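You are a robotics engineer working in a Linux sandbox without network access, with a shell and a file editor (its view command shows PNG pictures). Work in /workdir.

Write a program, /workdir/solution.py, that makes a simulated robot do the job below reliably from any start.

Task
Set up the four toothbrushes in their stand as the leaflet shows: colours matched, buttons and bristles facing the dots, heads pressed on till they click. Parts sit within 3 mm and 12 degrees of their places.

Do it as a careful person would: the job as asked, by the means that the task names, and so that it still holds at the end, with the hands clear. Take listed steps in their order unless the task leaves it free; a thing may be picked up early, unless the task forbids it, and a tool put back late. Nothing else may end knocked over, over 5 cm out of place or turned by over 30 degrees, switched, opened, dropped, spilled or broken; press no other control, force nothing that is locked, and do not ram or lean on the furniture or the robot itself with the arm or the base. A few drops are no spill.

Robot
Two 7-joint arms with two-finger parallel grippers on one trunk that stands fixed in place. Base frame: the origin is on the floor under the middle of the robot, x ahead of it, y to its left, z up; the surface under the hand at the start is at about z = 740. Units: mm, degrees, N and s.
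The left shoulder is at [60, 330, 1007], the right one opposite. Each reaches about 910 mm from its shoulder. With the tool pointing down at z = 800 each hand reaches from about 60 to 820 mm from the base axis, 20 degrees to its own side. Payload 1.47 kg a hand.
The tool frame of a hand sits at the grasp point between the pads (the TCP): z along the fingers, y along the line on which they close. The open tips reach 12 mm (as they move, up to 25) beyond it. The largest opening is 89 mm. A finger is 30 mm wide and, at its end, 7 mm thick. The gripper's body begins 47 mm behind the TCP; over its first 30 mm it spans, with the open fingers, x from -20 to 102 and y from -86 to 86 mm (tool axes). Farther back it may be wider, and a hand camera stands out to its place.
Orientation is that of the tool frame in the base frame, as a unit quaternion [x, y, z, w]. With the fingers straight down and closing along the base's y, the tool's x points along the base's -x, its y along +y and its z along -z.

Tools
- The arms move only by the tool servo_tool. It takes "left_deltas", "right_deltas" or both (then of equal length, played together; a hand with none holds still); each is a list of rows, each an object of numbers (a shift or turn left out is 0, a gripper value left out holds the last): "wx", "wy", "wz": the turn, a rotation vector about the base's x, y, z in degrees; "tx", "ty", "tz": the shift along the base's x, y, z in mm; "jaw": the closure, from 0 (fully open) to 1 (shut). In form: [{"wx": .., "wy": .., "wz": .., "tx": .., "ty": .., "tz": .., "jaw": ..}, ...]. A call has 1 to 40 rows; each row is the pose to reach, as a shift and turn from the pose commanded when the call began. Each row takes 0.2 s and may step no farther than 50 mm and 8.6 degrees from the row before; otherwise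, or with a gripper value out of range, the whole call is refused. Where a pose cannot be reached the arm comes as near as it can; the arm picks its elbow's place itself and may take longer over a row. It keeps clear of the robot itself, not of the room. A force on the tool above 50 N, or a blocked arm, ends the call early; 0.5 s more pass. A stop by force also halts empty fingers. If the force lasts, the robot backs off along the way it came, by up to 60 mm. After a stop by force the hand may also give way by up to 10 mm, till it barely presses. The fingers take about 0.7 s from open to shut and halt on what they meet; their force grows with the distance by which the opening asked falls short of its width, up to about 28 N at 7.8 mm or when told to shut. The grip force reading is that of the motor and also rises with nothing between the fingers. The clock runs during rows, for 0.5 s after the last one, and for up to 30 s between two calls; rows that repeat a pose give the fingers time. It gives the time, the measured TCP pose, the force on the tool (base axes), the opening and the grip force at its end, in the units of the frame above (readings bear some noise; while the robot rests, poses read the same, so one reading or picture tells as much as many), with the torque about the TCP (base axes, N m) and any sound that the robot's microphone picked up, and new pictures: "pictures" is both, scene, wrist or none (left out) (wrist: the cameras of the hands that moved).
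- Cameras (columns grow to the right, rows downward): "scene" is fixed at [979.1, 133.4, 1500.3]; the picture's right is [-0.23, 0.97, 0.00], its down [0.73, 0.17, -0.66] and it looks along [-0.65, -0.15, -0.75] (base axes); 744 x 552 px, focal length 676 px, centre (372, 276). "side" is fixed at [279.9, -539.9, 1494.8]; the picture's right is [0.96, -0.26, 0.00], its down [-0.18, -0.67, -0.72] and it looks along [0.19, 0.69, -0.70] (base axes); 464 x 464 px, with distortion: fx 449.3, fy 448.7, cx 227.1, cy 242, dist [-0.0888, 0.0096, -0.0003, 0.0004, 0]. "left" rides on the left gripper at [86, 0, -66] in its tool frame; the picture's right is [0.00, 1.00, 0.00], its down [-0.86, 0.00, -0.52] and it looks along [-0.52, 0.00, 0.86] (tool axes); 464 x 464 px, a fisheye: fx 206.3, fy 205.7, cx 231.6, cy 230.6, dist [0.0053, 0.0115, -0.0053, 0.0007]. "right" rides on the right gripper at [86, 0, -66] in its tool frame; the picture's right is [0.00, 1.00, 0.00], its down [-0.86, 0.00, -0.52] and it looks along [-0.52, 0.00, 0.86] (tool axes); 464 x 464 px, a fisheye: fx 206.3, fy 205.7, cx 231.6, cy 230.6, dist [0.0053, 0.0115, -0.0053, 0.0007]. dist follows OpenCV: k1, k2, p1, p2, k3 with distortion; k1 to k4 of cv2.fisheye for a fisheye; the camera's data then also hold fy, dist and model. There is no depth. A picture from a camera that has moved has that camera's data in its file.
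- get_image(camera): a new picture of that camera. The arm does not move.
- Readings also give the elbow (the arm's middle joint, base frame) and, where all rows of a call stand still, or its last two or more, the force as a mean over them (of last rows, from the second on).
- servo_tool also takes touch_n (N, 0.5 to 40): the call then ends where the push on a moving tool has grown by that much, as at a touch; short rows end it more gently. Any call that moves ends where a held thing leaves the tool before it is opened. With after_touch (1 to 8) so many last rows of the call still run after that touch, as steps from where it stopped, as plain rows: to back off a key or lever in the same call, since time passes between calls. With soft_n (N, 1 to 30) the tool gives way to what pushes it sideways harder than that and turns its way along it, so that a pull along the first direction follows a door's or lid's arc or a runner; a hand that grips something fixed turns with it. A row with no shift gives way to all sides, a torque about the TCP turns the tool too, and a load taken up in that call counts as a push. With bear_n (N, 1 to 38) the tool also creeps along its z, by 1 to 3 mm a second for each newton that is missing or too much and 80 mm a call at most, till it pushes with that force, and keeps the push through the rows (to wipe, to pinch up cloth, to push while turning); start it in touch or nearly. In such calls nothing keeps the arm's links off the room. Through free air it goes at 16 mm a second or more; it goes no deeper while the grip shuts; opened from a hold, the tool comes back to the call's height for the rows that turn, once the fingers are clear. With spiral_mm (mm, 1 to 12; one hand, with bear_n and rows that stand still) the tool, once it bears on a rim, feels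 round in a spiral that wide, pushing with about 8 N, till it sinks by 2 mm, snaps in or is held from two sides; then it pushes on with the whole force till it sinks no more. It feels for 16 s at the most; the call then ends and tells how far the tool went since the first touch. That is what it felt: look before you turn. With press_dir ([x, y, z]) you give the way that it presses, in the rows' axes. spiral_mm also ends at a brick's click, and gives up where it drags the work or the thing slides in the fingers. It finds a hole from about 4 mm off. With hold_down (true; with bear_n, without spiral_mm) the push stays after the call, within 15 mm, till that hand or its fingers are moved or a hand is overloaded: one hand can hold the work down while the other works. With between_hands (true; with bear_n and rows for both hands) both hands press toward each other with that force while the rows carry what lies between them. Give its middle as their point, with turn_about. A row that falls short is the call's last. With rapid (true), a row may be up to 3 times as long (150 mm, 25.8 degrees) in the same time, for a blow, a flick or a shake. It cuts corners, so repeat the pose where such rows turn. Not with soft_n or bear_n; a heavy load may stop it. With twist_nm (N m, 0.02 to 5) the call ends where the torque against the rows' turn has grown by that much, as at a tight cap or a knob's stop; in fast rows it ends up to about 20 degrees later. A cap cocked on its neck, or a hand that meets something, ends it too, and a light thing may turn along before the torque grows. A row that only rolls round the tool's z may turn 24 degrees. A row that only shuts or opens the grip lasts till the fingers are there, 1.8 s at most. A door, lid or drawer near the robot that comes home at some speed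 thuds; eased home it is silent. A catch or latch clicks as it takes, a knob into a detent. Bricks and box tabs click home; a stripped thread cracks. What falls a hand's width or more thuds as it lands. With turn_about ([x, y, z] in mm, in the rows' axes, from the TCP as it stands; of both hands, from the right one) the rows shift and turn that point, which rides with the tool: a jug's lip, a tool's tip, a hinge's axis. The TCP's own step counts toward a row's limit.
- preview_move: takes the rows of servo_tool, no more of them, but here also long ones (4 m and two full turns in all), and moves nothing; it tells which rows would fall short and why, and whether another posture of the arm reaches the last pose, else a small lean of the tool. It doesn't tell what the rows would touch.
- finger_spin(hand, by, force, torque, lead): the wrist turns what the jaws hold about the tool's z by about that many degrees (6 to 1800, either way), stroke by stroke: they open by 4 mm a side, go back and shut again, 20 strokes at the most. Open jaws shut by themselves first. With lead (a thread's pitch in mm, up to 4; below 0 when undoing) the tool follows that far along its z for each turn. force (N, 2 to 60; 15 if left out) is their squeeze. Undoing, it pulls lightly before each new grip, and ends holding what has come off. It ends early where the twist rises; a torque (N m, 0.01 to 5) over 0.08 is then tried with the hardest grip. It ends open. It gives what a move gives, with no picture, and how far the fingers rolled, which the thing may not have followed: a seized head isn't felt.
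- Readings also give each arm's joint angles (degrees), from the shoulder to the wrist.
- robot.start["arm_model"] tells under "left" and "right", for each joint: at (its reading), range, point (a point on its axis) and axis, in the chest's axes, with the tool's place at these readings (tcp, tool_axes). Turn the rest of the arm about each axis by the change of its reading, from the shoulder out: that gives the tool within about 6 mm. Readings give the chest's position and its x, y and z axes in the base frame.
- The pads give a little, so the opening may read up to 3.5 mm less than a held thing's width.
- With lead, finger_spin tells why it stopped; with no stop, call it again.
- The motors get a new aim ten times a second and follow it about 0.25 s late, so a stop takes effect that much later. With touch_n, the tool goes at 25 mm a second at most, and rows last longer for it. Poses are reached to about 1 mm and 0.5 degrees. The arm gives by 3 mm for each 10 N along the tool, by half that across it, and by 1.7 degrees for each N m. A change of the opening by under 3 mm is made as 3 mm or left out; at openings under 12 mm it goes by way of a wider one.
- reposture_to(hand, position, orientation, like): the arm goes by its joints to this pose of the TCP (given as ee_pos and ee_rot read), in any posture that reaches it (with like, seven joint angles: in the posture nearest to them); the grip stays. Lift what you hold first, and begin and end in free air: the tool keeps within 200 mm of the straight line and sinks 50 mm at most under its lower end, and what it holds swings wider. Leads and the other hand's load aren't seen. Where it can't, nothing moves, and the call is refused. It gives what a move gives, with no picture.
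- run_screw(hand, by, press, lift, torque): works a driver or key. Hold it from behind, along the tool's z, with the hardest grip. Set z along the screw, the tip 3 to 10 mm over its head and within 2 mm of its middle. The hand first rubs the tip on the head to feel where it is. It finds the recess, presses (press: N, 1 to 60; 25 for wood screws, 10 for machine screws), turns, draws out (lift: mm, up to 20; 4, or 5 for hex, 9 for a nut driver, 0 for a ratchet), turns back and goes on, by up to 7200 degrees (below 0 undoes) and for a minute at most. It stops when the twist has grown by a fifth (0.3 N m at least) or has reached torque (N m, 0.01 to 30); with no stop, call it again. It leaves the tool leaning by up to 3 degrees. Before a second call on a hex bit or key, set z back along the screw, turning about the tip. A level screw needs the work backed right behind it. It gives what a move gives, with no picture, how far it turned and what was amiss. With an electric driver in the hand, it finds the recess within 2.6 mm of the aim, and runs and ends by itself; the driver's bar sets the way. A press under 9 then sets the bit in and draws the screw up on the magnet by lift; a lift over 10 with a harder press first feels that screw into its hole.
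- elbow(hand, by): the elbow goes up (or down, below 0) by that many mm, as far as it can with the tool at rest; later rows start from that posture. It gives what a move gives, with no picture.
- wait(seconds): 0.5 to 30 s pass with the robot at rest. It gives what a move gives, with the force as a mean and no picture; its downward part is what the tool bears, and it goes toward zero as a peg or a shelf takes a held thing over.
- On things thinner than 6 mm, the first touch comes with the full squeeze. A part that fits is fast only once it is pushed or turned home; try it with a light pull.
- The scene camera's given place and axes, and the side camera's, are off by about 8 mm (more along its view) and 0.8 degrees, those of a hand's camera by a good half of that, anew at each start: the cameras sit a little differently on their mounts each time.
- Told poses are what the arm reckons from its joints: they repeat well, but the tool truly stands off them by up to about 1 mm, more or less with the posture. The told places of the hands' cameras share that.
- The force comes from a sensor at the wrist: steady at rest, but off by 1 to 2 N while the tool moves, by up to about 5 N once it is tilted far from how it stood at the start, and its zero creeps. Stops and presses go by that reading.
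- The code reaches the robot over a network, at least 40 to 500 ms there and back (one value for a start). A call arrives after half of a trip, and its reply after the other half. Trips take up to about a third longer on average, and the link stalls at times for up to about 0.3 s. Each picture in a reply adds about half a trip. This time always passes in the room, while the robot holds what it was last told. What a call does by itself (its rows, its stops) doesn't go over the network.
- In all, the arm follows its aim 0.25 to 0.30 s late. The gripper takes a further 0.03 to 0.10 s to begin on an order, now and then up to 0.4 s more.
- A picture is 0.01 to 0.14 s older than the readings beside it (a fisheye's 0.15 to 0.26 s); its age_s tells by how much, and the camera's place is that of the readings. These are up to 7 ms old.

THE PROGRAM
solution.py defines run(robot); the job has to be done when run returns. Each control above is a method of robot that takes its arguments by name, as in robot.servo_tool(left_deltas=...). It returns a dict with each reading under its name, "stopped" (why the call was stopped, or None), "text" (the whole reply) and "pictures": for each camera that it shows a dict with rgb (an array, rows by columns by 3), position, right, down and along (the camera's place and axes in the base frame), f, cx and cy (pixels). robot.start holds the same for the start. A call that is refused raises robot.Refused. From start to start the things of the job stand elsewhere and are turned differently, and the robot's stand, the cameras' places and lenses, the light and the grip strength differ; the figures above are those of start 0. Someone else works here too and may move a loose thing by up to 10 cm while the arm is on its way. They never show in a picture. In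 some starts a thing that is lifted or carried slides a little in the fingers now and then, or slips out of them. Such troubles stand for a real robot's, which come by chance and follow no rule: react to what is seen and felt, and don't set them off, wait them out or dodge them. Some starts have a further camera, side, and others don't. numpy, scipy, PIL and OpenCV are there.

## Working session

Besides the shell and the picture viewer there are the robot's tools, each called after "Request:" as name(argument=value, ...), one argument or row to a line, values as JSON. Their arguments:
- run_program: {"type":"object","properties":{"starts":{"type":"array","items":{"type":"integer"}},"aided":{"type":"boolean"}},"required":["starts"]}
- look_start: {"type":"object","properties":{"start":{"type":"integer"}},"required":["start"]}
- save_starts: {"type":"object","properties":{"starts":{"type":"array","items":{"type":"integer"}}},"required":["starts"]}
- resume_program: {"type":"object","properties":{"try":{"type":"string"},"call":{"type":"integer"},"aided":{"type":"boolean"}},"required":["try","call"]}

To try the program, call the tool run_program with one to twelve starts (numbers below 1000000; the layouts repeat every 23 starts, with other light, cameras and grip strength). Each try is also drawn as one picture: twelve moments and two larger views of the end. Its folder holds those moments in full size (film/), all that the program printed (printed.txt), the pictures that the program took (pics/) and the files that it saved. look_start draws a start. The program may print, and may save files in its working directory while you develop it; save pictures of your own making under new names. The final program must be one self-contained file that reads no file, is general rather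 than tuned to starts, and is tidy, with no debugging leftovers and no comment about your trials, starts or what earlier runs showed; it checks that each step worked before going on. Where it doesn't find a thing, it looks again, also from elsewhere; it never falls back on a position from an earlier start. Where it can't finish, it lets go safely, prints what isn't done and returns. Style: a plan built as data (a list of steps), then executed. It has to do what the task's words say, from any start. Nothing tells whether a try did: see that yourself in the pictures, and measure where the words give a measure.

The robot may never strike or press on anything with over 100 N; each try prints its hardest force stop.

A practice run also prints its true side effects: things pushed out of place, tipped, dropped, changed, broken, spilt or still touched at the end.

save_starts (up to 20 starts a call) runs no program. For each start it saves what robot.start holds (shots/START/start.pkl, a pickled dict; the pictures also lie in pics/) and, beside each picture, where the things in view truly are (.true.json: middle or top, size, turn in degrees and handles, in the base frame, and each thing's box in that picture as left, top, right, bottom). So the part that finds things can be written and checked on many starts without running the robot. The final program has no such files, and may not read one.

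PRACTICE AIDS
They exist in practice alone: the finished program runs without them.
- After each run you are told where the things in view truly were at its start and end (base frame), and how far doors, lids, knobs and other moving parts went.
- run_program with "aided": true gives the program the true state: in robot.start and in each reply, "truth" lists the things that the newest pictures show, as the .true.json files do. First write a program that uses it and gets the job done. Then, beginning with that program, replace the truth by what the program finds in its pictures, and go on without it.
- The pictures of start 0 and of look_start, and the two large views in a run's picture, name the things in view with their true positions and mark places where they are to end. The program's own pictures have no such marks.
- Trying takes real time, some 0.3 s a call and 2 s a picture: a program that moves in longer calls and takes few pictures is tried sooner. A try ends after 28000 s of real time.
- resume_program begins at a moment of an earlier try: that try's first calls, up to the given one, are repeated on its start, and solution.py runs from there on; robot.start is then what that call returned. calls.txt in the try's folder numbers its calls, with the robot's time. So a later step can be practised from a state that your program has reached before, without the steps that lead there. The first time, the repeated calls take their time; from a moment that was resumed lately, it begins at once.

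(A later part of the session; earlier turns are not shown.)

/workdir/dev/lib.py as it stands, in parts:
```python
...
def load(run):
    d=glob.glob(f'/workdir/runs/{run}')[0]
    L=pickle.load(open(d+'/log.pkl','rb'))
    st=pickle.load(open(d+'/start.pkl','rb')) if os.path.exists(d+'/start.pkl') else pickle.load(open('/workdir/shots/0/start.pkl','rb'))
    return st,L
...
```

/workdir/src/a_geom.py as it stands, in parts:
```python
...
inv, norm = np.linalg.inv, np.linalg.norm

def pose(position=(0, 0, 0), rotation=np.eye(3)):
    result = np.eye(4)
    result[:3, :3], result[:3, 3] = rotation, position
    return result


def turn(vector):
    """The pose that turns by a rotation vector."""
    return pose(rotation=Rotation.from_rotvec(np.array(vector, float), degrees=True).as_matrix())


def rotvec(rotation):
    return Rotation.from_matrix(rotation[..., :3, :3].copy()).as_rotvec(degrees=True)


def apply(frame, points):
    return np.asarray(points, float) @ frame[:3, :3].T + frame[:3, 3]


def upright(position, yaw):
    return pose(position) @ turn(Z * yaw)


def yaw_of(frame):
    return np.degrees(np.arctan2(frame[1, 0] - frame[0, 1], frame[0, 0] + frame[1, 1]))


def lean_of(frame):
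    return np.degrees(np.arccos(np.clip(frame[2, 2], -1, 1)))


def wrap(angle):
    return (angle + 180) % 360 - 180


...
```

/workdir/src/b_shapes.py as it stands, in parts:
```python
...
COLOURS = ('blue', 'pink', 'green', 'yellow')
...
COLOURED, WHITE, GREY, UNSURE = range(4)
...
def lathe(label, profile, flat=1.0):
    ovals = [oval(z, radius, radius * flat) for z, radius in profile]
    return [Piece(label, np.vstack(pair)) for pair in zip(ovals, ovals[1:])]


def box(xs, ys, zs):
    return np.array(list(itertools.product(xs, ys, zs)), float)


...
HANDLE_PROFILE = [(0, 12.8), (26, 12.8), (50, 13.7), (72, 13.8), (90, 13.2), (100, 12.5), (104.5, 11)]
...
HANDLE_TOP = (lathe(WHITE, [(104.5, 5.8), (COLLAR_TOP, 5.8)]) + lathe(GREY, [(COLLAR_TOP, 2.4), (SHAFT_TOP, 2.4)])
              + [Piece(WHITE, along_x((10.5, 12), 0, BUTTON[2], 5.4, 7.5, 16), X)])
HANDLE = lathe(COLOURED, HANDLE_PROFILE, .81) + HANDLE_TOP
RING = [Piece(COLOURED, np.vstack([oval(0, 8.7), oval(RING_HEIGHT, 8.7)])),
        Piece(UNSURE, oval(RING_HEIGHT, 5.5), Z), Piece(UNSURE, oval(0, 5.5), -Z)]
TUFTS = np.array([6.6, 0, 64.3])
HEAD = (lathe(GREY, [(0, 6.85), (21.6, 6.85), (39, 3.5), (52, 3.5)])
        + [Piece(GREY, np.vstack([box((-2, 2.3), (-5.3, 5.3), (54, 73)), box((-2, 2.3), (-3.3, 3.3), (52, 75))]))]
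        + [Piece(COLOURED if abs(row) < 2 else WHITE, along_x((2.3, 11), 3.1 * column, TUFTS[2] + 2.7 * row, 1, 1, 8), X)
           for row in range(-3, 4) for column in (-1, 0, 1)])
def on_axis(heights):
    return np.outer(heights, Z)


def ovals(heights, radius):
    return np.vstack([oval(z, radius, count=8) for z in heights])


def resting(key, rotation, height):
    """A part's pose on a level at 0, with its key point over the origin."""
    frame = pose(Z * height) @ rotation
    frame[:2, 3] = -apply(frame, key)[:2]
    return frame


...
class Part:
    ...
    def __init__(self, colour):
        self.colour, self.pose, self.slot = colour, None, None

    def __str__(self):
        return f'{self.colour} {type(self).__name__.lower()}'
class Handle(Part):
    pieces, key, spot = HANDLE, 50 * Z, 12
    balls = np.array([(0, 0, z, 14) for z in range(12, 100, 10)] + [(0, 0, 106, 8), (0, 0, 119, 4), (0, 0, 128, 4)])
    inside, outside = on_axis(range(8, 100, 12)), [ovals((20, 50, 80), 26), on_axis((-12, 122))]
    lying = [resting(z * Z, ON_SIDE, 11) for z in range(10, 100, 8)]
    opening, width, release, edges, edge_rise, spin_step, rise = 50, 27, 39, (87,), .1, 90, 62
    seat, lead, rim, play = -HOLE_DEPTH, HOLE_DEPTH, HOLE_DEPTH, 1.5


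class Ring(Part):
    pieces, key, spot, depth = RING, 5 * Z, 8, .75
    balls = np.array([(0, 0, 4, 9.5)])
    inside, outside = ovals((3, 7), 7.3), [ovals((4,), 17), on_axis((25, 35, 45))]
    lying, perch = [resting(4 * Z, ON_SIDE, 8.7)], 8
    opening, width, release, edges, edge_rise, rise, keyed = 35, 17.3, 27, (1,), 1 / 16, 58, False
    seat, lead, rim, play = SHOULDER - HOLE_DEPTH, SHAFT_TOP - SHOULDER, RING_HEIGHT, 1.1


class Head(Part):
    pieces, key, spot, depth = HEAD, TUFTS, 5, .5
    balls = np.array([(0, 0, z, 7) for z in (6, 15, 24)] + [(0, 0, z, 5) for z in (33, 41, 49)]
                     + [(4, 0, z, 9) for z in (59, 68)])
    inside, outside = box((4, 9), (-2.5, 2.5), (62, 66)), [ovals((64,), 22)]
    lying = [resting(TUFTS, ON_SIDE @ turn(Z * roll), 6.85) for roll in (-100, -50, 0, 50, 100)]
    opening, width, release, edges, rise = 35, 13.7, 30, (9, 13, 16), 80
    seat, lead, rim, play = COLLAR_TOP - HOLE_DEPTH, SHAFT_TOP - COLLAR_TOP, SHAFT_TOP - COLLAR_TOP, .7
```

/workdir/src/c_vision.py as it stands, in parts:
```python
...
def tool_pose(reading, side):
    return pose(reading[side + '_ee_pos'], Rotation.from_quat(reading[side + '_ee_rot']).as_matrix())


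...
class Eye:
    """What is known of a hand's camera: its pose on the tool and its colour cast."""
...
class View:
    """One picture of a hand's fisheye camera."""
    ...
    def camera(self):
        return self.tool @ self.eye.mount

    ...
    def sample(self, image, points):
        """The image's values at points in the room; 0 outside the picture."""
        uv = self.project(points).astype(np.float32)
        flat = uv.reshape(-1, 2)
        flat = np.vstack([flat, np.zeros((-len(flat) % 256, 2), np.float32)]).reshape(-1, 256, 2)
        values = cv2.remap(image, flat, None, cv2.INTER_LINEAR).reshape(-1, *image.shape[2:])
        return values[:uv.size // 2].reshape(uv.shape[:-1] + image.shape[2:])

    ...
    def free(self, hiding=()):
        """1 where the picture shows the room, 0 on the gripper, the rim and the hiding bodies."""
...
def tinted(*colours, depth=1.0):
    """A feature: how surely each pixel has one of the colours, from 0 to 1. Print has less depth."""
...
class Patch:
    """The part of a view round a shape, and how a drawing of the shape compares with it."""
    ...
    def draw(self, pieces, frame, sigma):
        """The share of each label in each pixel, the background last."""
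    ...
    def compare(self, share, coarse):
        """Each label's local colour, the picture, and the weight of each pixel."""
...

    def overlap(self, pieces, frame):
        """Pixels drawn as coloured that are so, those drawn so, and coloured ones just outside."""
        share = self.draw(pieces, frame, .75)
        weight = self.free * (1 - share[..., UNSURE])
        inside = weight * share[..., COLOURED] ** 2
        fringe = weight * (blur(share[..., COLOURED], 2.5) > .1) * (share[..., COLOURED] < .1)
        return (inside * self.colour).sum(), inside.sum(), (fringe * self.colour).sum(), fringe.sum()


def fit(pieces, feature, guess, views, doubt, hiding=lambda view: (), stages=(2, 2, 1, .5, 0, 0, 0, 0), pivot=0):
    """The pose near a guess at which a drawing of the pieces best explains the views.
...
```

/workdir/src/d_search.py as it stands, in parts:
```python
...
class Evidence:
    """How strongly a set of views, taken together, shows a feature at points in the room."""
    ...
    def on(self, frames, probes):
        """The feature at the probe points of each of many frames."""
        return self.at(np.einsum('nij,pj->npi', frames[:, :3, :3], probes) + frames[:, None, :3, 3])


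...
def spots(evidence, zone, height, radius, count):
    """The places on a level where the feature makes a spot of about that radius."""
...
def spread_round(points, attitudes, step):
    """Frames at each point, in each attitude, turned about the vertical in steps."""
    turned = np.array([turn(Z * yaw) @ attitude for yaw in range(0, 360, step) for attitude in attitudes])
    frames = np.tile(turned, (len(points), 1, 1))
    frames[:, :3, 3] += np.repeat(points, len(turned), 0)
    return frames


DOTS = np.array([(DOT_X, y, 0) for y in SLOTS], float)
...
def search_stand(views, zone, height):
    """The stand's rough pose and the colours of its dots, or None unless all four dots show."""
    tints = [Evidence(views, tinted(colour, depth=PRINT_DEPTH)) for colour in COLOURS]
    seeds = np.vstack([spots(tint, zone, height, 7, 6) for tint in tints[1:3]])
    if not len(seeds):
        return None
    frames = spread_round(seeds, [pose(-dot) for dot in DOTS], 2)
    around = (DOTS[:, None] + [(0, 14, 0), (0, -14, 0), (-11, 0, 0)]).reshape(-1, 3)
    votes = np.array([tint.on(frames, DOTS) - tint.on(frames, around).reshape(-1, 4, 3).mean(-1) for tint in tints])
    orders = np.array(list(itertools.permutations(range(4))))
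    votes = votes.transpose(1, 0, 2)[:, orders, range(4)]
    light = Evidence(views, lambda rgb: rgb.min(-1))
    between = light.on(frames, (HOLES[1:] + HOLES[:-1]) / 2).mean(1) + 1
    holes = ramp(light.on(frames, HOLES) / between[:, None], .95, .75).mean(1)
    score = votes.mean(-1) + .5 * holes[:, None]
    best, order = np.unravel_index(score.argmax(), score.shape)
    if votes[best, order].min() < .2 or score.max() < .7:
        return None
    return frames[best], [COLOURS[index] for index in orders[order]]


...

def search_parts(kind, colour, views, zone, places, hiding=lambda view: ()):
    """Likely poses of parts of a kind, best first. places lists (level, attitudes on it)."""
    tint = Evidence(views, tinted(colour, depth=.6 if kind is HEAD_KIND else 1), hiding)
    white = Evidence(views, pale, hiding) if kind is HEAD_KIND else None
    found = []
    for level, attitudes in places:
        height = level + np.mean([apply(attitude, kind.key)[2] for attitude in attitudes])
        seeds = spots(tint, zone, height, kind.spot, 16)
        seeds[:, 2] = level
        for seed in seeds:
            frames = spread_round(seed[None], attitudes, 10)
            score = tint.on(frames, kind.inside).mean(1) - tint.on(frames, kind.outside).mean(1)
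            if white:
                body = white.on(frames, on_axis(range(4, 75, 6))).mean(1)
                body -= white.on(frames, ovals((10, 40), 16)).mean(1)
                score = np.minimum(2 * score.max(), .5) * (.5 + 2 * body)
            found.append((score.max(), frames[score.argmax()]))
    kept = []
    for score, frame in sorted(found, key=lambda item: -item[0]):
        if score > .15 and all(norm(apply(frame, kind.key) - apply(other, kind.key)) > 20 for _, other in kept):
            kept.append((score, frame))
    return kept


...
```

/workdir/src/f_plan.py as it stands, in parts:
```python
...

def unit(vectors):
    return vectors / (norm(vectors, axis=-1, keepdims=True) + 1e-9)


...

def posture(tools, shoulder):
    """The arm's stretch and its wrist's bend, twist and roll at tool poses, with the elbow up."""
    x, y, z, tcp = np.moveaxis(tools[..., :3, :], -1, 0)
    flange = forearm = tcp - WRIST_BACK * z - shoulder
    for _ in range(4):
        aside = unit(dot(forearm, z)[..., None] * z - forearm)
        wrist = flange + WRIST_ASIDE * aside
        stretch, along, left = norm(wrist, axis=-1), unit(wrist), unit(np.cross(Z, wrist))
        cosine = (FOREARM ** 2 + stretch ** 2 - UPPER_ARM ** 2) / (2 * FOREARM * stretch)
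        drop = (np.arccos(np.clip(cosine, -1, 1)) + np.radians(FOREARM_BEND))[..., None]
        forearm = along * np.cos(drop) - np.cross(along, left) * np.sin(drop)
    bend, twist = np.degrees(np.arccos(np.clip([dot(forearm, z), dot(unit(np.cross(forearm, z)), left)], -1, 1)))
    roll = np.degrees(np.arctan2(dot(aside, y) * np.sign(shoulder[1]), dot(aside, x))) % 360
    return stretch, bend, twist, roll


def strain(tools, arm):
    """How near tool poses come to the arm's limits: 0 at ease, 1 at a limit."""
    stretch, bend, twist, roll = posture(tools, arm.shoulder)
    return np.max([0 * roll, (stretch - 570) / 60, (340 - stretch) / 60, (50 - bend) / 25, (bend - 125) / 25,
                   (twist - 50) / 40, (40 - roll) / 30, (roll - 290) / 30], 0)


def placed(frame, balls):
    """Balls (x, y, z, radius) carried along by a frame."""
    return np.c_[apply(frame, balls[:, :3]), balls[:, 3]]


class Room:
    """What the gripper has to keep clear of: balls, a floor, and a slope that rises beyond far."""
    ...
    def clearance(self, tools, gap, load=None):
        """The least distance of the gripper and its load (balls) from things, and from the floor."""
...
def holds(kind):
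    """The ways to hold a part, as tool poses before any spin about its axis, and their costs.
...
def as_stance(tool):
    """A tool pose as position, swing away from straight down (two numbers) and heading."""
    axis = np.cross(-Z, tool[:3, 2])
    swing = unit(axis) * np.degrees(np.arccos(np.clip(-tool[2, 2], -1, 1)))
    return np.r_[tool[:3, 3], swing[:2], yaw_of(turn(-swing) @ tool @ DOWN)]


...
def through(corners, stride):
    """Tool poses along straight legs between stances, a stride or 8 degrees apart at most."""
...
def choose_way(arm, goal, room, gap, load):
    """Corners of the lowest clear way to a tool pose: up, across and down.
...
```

```bash
cd /workdir && python3 - <<'EOF'
p='src/c_vision.py'; s=open(p).read()
s=s.replace('''    def overlap(self, pieces, frame):''','''    def misfit(self, pieces, frame):
        """How much of the picture a drawing leaves unexplained."""
        error = self.compare(self.draw(pieces, frame, .9), .5)[1]
        return (self.free * np.log1p((error ** 2).sum(-1) / 1500)).sum()

    def overlap(self, pieces, frame):''')
s+='''
def best_spin(pieces, feature, frame, views, hiding):
    """The pose spun about its axis to where a drawing of the pieces best explains the views."""
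    patches = [Patch(view, pieces, frame, feature, hiding, 24) for view in views]
    return min((frame @ turn(Z * spin) for spin in range(0, 360, 15)),
               key=lambda spun: sum(patch.misfit(pieces, spun) for patch in patches if patch.usable))

'''
open(p,'w').write(s)
p='src/d_search.py'; s=open(p).read()
a=s.index("def search_parts(")
s=s[:a]+'''def candidates(part, views, zone, places, hiding):
    """Likely poses of a part, best first. places lists levels, each with the attitudes on it."""
    tint = Evidence(views, part.feature, hiding)
    white = Evidence(views, pale, hiding) if isinstance(part, Head) else None
    found = []
    for level, attitudes in places:
        height = level + np.mean([apply(attitude, part.key)[2] for attitude in attitudes])
        seeds = np.vstack([spots(evidence, zone, height, part.spot, 16) for evidence in (tint, white) if evidence])
        seeds[:, 2] = level
        for seed in seeds:
            frames = spread_round(seed[None], attitudes, 10)
            score = tint.on(frames, part.inside).mean(1) - np.max([tint.on(frames, p).mean(1) for p in part.outside], 0)
            if white:
                body = white.on(frames, on_axis(range(4, 75, 6))).mean(1) - white.on(frames, ovals((10, 40), 16)).mean(1)
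                score = np.clip(.3 + 3 * score, 0, 1) * body
            found.append((score.max(), frames[score.argmax()]))
    kept = []
    for score, frame in sorted(found, key=lambda item: -item[0]):
        if score > .1 and all(norm(apply(frame, part.key) - apply(other, part.key)) > 15 for _, other in kept):
            kept.append((score, frame))
    return kept


def best_views(frame, part, views, hiding, count=3):
    """The views that show the most of a part at a pose, and the largest."""
    points = apply(frame, part.balls[:, :3])

    def worth(view):
        sight = view.camera[:3, 3] - points.mean(0)
        aside = norm(np.cross(unit(sight), frame[:3, 2])) if part.keyed else 1
        return view.sample(view.free(hiding(view)), points).mean() * (.3 + aside) / norm(sight)
    return sorted(views, key=worth)[-count:]


def identify(part, guess, views, hiding):
    """A part's fit from a rough place and any spin."""
    views = best_views(guess, part, views, hiding)
    standing = lean_of(guess) < 45
    doubt = (5, 5, 0, 0, 0, 0) if standing else (1, 5, 8, 10, 1, 0)
    frame = fit(part.body, part.feature, guess, views, doubt, hiding, (3, 3, 2, 2, 1, 0), part.middle).pose
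    if part.keyed:
        frame = best_spin(part.pieces, part.feature, frame, views, hiding)
    doubt = (2, 2, 1, 0, 0, 10 * part.keyed) if standing else (1, 2, 3, 4, 2, 10 * part.keyed)
    return fit(part.pieces, part.feature, frame, views, doubt, hiding, (1, 1, .5, 0, 0, 0), part.middle)

'''
open(p,'w').write(s)
p='src/b_shapes.py'; s=open(p).read()
s=s.replace('''        self.colour, self.pose, self.slot = colour, None, None
''','''        self.colour, self.pose, self.slot = colour, None, None
        self.feature = tinted(colour, depth=self.depth)
''')
s=s.replace("pieces, key, spot = HANDLE, 50 * Z, 12","pieces, body, middle, key, spot = HANDLE, lathe(COLOURED, HANDLE_PROFILE, .95) + HANDLE_TOP[:2], 66, 50 * Z, 12")
s=s.replace("pieces, key, spot, depth = RING, 5 * Z, 8, .75","pieces, body, middle, key, spot, depth = RING, RING, 4, 5 * Z, 8, .8")
s=s.replace("pieces, key, spot, depth = HEAD, TUFTS, 5, .5","pieces, body, middle, key, spot, depth = HEAD, HEAD[:3], 30, TUFTS, 5, .5")
open(p,'w').write(s)
p='src/f_plan.py'; s=open(p).read()
u=s[s.index("def unit("):s.index("def posture(")]
s=s.replace(u,''); open(p,'w').write(s)
p='src/a_geom.py'; s=open(p).read()
s=s.replace("def pose(",u+"def pose(",1); open(p,'w').write(s)
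p='src/e_calib.py'; s=open(p).read()
import re
s=re.sub(r'\bdot\b','mark',s); open(p,'w').write(s)
p='src/d_search.py'; s=open(p).read()
s=s.replace("[pose(-dot) for dot in DOTS]","[pose(-mark) for mark in DOTS]"); open(p,'w').write(s)
EOF
cat > dev/h4.py <<'EOF'
exec(open('dev/lib.py').read())
ZONE=((300,900),(-450,450)); cals=pickle.load(open('dev/cals3.pkl','rb'))
for run in ['008_start%s'%s for s in sys.argv[1:]]:
    st,L=load(run); vs=[]
    for h in('right','left'):
        e=Eye(st,h); e.mount,stand,e.gain=cals[run,h]; vs+=[View(o,e) for t,o in [('cal',st)]+L if h in o.get('pictures',{}) and t=='cal']
    T={(t['name'],tuple(t['centre'])):t for _,o in L[:10] for t in o.get('truth',[])}
    def near(f,w):
        t=min([t for t in T.values() if w in t['name']],key=lambda t:norm(f[:2,3]-t['centre'][:2])); return '%.0f/%.0f'%(norm(f[:2,3]-t['centre'][:2]),wrap(yaw_of(f)+90-t['yaw']))
    known=[apply(stand,box((-34,34),(y,y+52),(-36,0))) for y in(-104,-52,0,52)]; parts=[]
    print(run)
    for K,cs,w in((Handle,COLOURS,' tooth'),(Ring,COLOURS,' marker'),(Head,['teal'],'')):
        t0=time.time(); out='  '
        for c in cs:
            p=K(c); hid=lambda v:known
            r=candidates(p,vs,ZONE,[(752+K.perch,[resting(K.key,pose(),0)])],hid)
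            for i,(sc,f) in enumerate(r[:2 if K is not Head else 6]):
                g=identify(p,f,vs,(lambda v:known[4:]))
                out+=' [%.2f %s m%.2f %s]'%(sc,near(f,c+w if w else 'head'),g.match,near(g.pose,c+w if w else 'head'))
                if i==0: p.pose=g.pose
            parts.append(p); out+=' |'
        known=known+[apply(p.pose,np.vstack([q.points for q in p.pieces])) for p in parts[-4:] if p.pose is not None]
        print(out,'%.1fs'%(time.time()-t0))
EOF
python3 dev/h4.py 1 2 3 > /tmp/a & python3 dev/h4.py 6 10 11 > /tmp/b; wait; cat /tmp/a /tmp/b
```

```text
008_start1
   [0.60 3/153 m0.91 1/180] [0.30 383/-147 m0.20 391/-128] | [0.65 1/-102 m0.67 2/168] [0.36 355/-142 m0.24 363/69] | [0.80 4/-112 m0.86 0/171] [0.32 357/-172 m0.18 366/40] | [0.68 1/-152 m0.69 2/167] [0.26 452/138 m0.13 459/16] | 8.8s
   [0.25 707/178 m0.14 706/178] [0.24 730/178 m0.10 731/178] | [0.23 8/-102 m0.46 5/-102] | | [0.15 6/-102 m0.41 1/-102] | 1.6s
   [0.52 2/18 m0.71 2/0] [0.34 1/-47 m0.59 3/1] [0.16 1/-27 m0.44 5/58] [0.14 0/-57 m-0.08 10/47] [0.13 197/78 m0.00 196/-177] [0.12 311/-7 m0.00 313/-155] | 4.4s
008_start2
   [0.53 2/161 m0.94 1/0] [0.32 317/-129 m0.18 320/97] | [0.72 1/-84 m0.93 1/7] [0.38 234/-74 m0.23 235/135] | [0.78 4/-174 m0.91 1/2] [0.32 279/-154 m0.19 286/81] | [0.53 5/136 m0.77 1/1] [0.41 371/146 m0.18 373/36] | 9.3s
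   [0.26 689/-114 m0.09 691/-114] [0.19 653/-124 m0.07 656/-124] | [0.40 8/-154 m0.83 4/-154] [0.11 467/-134 m0.14 476/-134] | | [0.50 4/-94 m0.69 0/-94] | 1.9s
   [0.62 0/36 m0.57 2/-1] [0.37 3/1 m0.26 1/-3] [0.25 2/-29 m0.59 2/-5] [0.14 321/-179 m0.00 328/135] [0.14 323/166 m0.00 320/-167] [0.14 2/-69 m0.29 2/-2] | 4.2s
008_start3
   [0.50 1/158 m0.91 2/1] [0.34 310/178 m0.13 308/-78] | [0.77 2/-137 m0.88 3/-0] [0.41 196/-117 m0.23 196/-14] | [0.84 7/-107 m0.90 1/-1] [0.40 243/-107 m0.18 240/-56] | [0.39 340/153 m0.18 338/48] [0.36 5/133 m0.91 1/-0] | 9.2s
   [0.25 7/-117 m0.86 1/-117] [0.15 383/-97 m0.26 374/-97] | [0.48 6/-47 m0.81 1/-47] [0.14 436/-127 m0.10 441/-127] | [0.33 271/-157 m0.30 274/-157] [0.14 316/-167 m0.16 311/-167] | [0.45 4/-57 m0.69 1/-57] [0.19 410/-97 m0.22 400/-97] | 2.3s
   [0.27 2/-12 m0.44 5/43] [0.21 4/-62 m0.00 7/-18] [0.20 3/-62 m0.61 7/28] [0.17 307/23 m0.00 314/35] [0.12 306/173 m0.00 313/-165] [0.11 327/-162 m0.00 330/141] | 4.7s
008_start6
   [0.51 1/152 m0.95 1/2] [0.32 312/-138 m0.17 315/-102] | [0.79 4/-103 m0.93 1/0] [0.39 244/-43 m0.23 248/130] | [0.83 5/-113 m0.90 1/-1] [0.33 279/-123 m0.17 275/-91] | [0.61 1/127 m0.89 1/-2] [0.37 373/137 m0.18 371/-140] | 10.2s
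   [0.16 636/-143 m0.13 642/-143] [0.15 651/-103 m0.09 654/-103] | [0.49 6/-123 m0.67 0/-123] [0.12 397/-43 m0.00 405/-43] | | [0.62 2/-163 m0.62 0/-163] [0.12 279/-123 m-0.11 283/-123] | 2.1s
   [0.40 2/27 m0.17 3/0] [0.33 2/-8 m0.53 3/-1] [0.32 1/-28 m0.65 3/-2] [0.18 2/-28 m0.67 7/21] [0.14 309/157 m0.00 313/175] [0.13 292/162 m0.00 301/116] | 4.4s
008_start10
   [0.53 1/158 m0.96 1/0] [0.37 318/-172 m0.19 325/80] | [0.79 1/-127 m0.94 1/-6] [0.42 240/-77 m0.25 236/125] | [0.81 3/-117 m0.92 1/0] [0.38 271/-157 m0.22 268/-71] | [0.54 7/133 m0.85 1/2] [0.43 362/-177 m0.21 360/-114] | 9.0s
   [0.31 8/-147 m0.83 3/-147] [0.24 631/-137 m0.14 636/-137] | [0.35 8/-147 m0.75 1/-147] [0.11 488/-147 m0.11 497/-147] | [0.16 7/-127 m0.71 2/-127] [0.11 286/-147 m0.24 281/-147] | [0.37 6/-147 m0.60 1/-147] [0.11 319/-127 m0.23 314/-127] | 2.2s
   [0.51 1/23 m0.59 2/2] [0.45 1/-42 m0.13 8/-172] [0.32 1/-22 m0.78 2/-3] [0.14 337/33 m0.00 342/176] [0.13 2/-32 m0.79 6/13] [0.12 341/33 m0.00 347/138] | 4.3s
008_start11
   [0.46 0/151 m0.94 1/-0] [0.29 344/-159 m0.19 349/54] | [0.74 3/-104 m0.90 1/-4] [0.38 314/-84 m0.23 320/98] | [0.79 2/-134 m0.87 0/-1] [0.33 339/-114 m0.14 343/-112] | [0.71 0/176 m0.80 1/174] [0.33 438/146 m0.11 440/13] | 8.9s
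   [0.24 8/176 m0.82 1/176] [0.12 643/176 m0.13 645/176] | [0.46 6/-124 m0.61 4/-124] [0.12 344/-154 m0.00 354/-154] | [0.14 239/-114 m-0.00 243/-114] [0.13 8/-174 m0.73 1/-174] | [0.38 5/-24 m0.60 0/-24] [0.17 297/-134 m0.12 298/-134] | 2.3s
   [0.34 1/-14 m-0.02 7/30] [0.29 3/-59 m0.00 1/33] [0.24 1/-29 m0.57 8/39] [0.18 2/-49 m0.71 7/14] [0.12 322/-59 m0.00 328/-38] | 3.9s
```

```bash
cd /workdir && cat > src/g_arm.py <<'EOF'
# ---------------------------------------------------------------------------------------- an arm

class Mishap(Exception):
    """Something has gone otherwise than planned; the step may be tried again."""


class Arm:
    """Moves one arm and keeps track of its readings and of what it holds."""

    def __init__(self, robot, side):
        self.robot, self.side, self.eye = robot, side, Eye(robot.start, side)
        self.shoulder = np.add(robot.start['chest position'], robot.start['arm_model'][side]['point'][1])
        self.sign = np.sign(self.shoulder[1])
        self.home = upright((400, 430 * self.sign, 1060), 70 * self.sign) @ DOWN
        self.load = self.grip = None        # the part in the hand, and its pose in the tool frame
        self.clicked = False
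        self.read(robot.start)
        self.aim = self.tool

    def read(self, reading):
        self.reading, self.tool = reading, tool_pose(reading, self.side)
        self.gap, self.force = reading[self.side + '_finger_gap'], np.array(reading[self.side + '_wrist_force'])
        self.clicked |= any(sound in str(reading.get('heard')) for sound in ('snap', 'click'))

    def rows(self, tools, gap=None):
        jaw = {} if gap is None else dict(jaw=float(np.clip(1 - gap / FULL_GAP, 0, 1)))
        changes = [np.r_[tool[:3, 3] - self.aim[:3, 3], rotvec(tool @ inv(self.aim))] for tool in tools]
        return [dict(zip(('tx', 'ty', 'tz', 'wx', 'wy', 'wz'), change.tolist()), **jaw) for change in changes]

    def follow(self, tools, gap=None, rest=0, look=False, touch=None):
        """Pass through tool poses and rest for some rows. Tells whether a touch ended the move."""
        tools = [*tools] + [tools[-1]] * rest
        while tools:
            count = 40 if sum(norm(rotvec(b @ inv(a))) for a, b in zip([self.aim] + tools, tools)) < 170 else 20
            batch, tools = tools[:count], tools[count:]
            options = {self.side + '_deltas': self.rows(batch, gap)}
            if touch:
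                options['touch_n'] = touch
            if look and not tools:
                options['pictures'] = 'wrist'
            self.read(self.robot.servo_tool(**options))
            stopped = self.reading['stopped']
            self.aim = self.tool if stopped else batch[-1]
            if self.load and self.gap < .5 * self.load.width:
                raise Mishap(f'the {self.load} has left the fingers')
            if stopped and not touch:
                raise Mishap(f'the {self.side} arm was stopped')
            if stopped:
                return True
        return False

    def move(self, goal, stride=30, **options):
        """Go straight to a nearby pose."""
        first, last = as_stance(self.aim), as_stance(goal)
        last[5] = first[5] + wrap(last[5] - first[5])
        return self.follow(through([first, last], stride), **options)

    def shift(self, change, **options):
        return self.move(pose(change) @ self.aim, **options)

    def travel(self, goal, room, gap=None, look=False):
        """Go to a pose by a clear way."""
        load = placed(self.grip, self.load.balls) if self.load else None
        corners = choose_way(self, goal, room, max(self.gap, gap or 0), load)[1]
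        legs = [through(leg, 42) for leg in zip(corners, corners[1:]) if norm(leg[1] - leg[0]) > .01]
        self.follow([tool for leg in legs for tool in (*leg, leg[-1])] + [goal], gap, rest=2 * look, look=look)
        if norm(self.tool[:3, 3] - goal[:3, 3]) > 6 or norm(rotvec(self.tool @ inv(goal))) > 3:
            raise Mishap(f'the {self.side} arm fell short')
        return self.view() if look else None

    def view(self):
        return View(self.reading, self.eye)

    def look(self):
        self.follow([self.aim], look=True)
        return self.view()

    def vantage(self, point, roll, offset, room):
        """A reachable, clear pose that has a point at about that offset in the tool frame."""
        outward = unit((point - self.shoulder) * (1, 1, 0))
        facing = upright(point, np.degrees(np.arctan2(outward[1], outward[0])) + roll * self.sign) @ DOWN
        tool = facing @ pose(np.multiply(offset, (-1, -self.sign, -1)))
        shifts = sorted(itertools.product(range(-200, 400, 20), range(0, 160, 20)), key=lambda s: abs(s[0]) + s[1])
        tools = np.array([pose(Z * up - outward * back) @ tool for back, up in shifts])
        good = (strain(tools, self) < .9) & (room.clearance(tools, FULL_GAP)[0] > 25)
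        return tools[good.argmax()]

EOF
cat > dev/build.py <<'EOF'
import glob,sys
# usage: build.py [extra dev file ...]  -> solution.py
text='\n\n'.join(open(f).read().strip('\n')+'\n' for f in sorted(glob.glob('/workdir/src/[a-z]_*.py'))+sys.argv[1:])
open('/workdir/solution.py','w').write(text)
EOF
cat > dev/e7.py <<'EOF'
import pickle
VANTAGES=[((0,0),30,(-190,0,190),89),((0,0),90,(20,40,170),45),((0,0),170,(50,-30,160),15),((0,0),60,(-20,-50,165),89),((0,170),25,(-130,0,170),89)]
def run(robot):
    log=[]; arms=[Arm(robot,s) for s in('left','right')]; pickle.dump(robot.start,open('start.pkl','wb'))
    room=Room(np.array([(x,y,870,20) for x in range(380,760,40) for y in range(-360,360,40)],float),752,800)
    ZONE=((300,900),(-450,450))
    arms[1].travel(arms[1].home,room); stand=None
    for arm in arms:
        if stand is None:
            v=arm.travel(arm.vantage(np.array([600,0,788.]),40,(0,0,280),room),room,89,True); log.append(('first',arm.reading))
            f=search_stand([v],ZONE,788); print(f and f[0][:3,3]); stand=f[0]
        for d,roll,off,gap in VANTAGES:
            v=arm.travel(arm.vantage(stand[:3,3]+(d[0],d[1]*arm.sign,0),roll,off,room),room,gap,True); log.append(('cal',arm.reading))
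            print(arm.side,arm.reading['t'],as_stance(arm.tool).round(),np.round(arm.reading[arm.side+'_joint angles']))
        arm.travel(arm.home,room)
    pickle.dump(log,open('log.pkl','wb'))
EOF
python3 dev/build.py dev/e7.py && python3 -c "
import solution"
```

```text
(no output)
```

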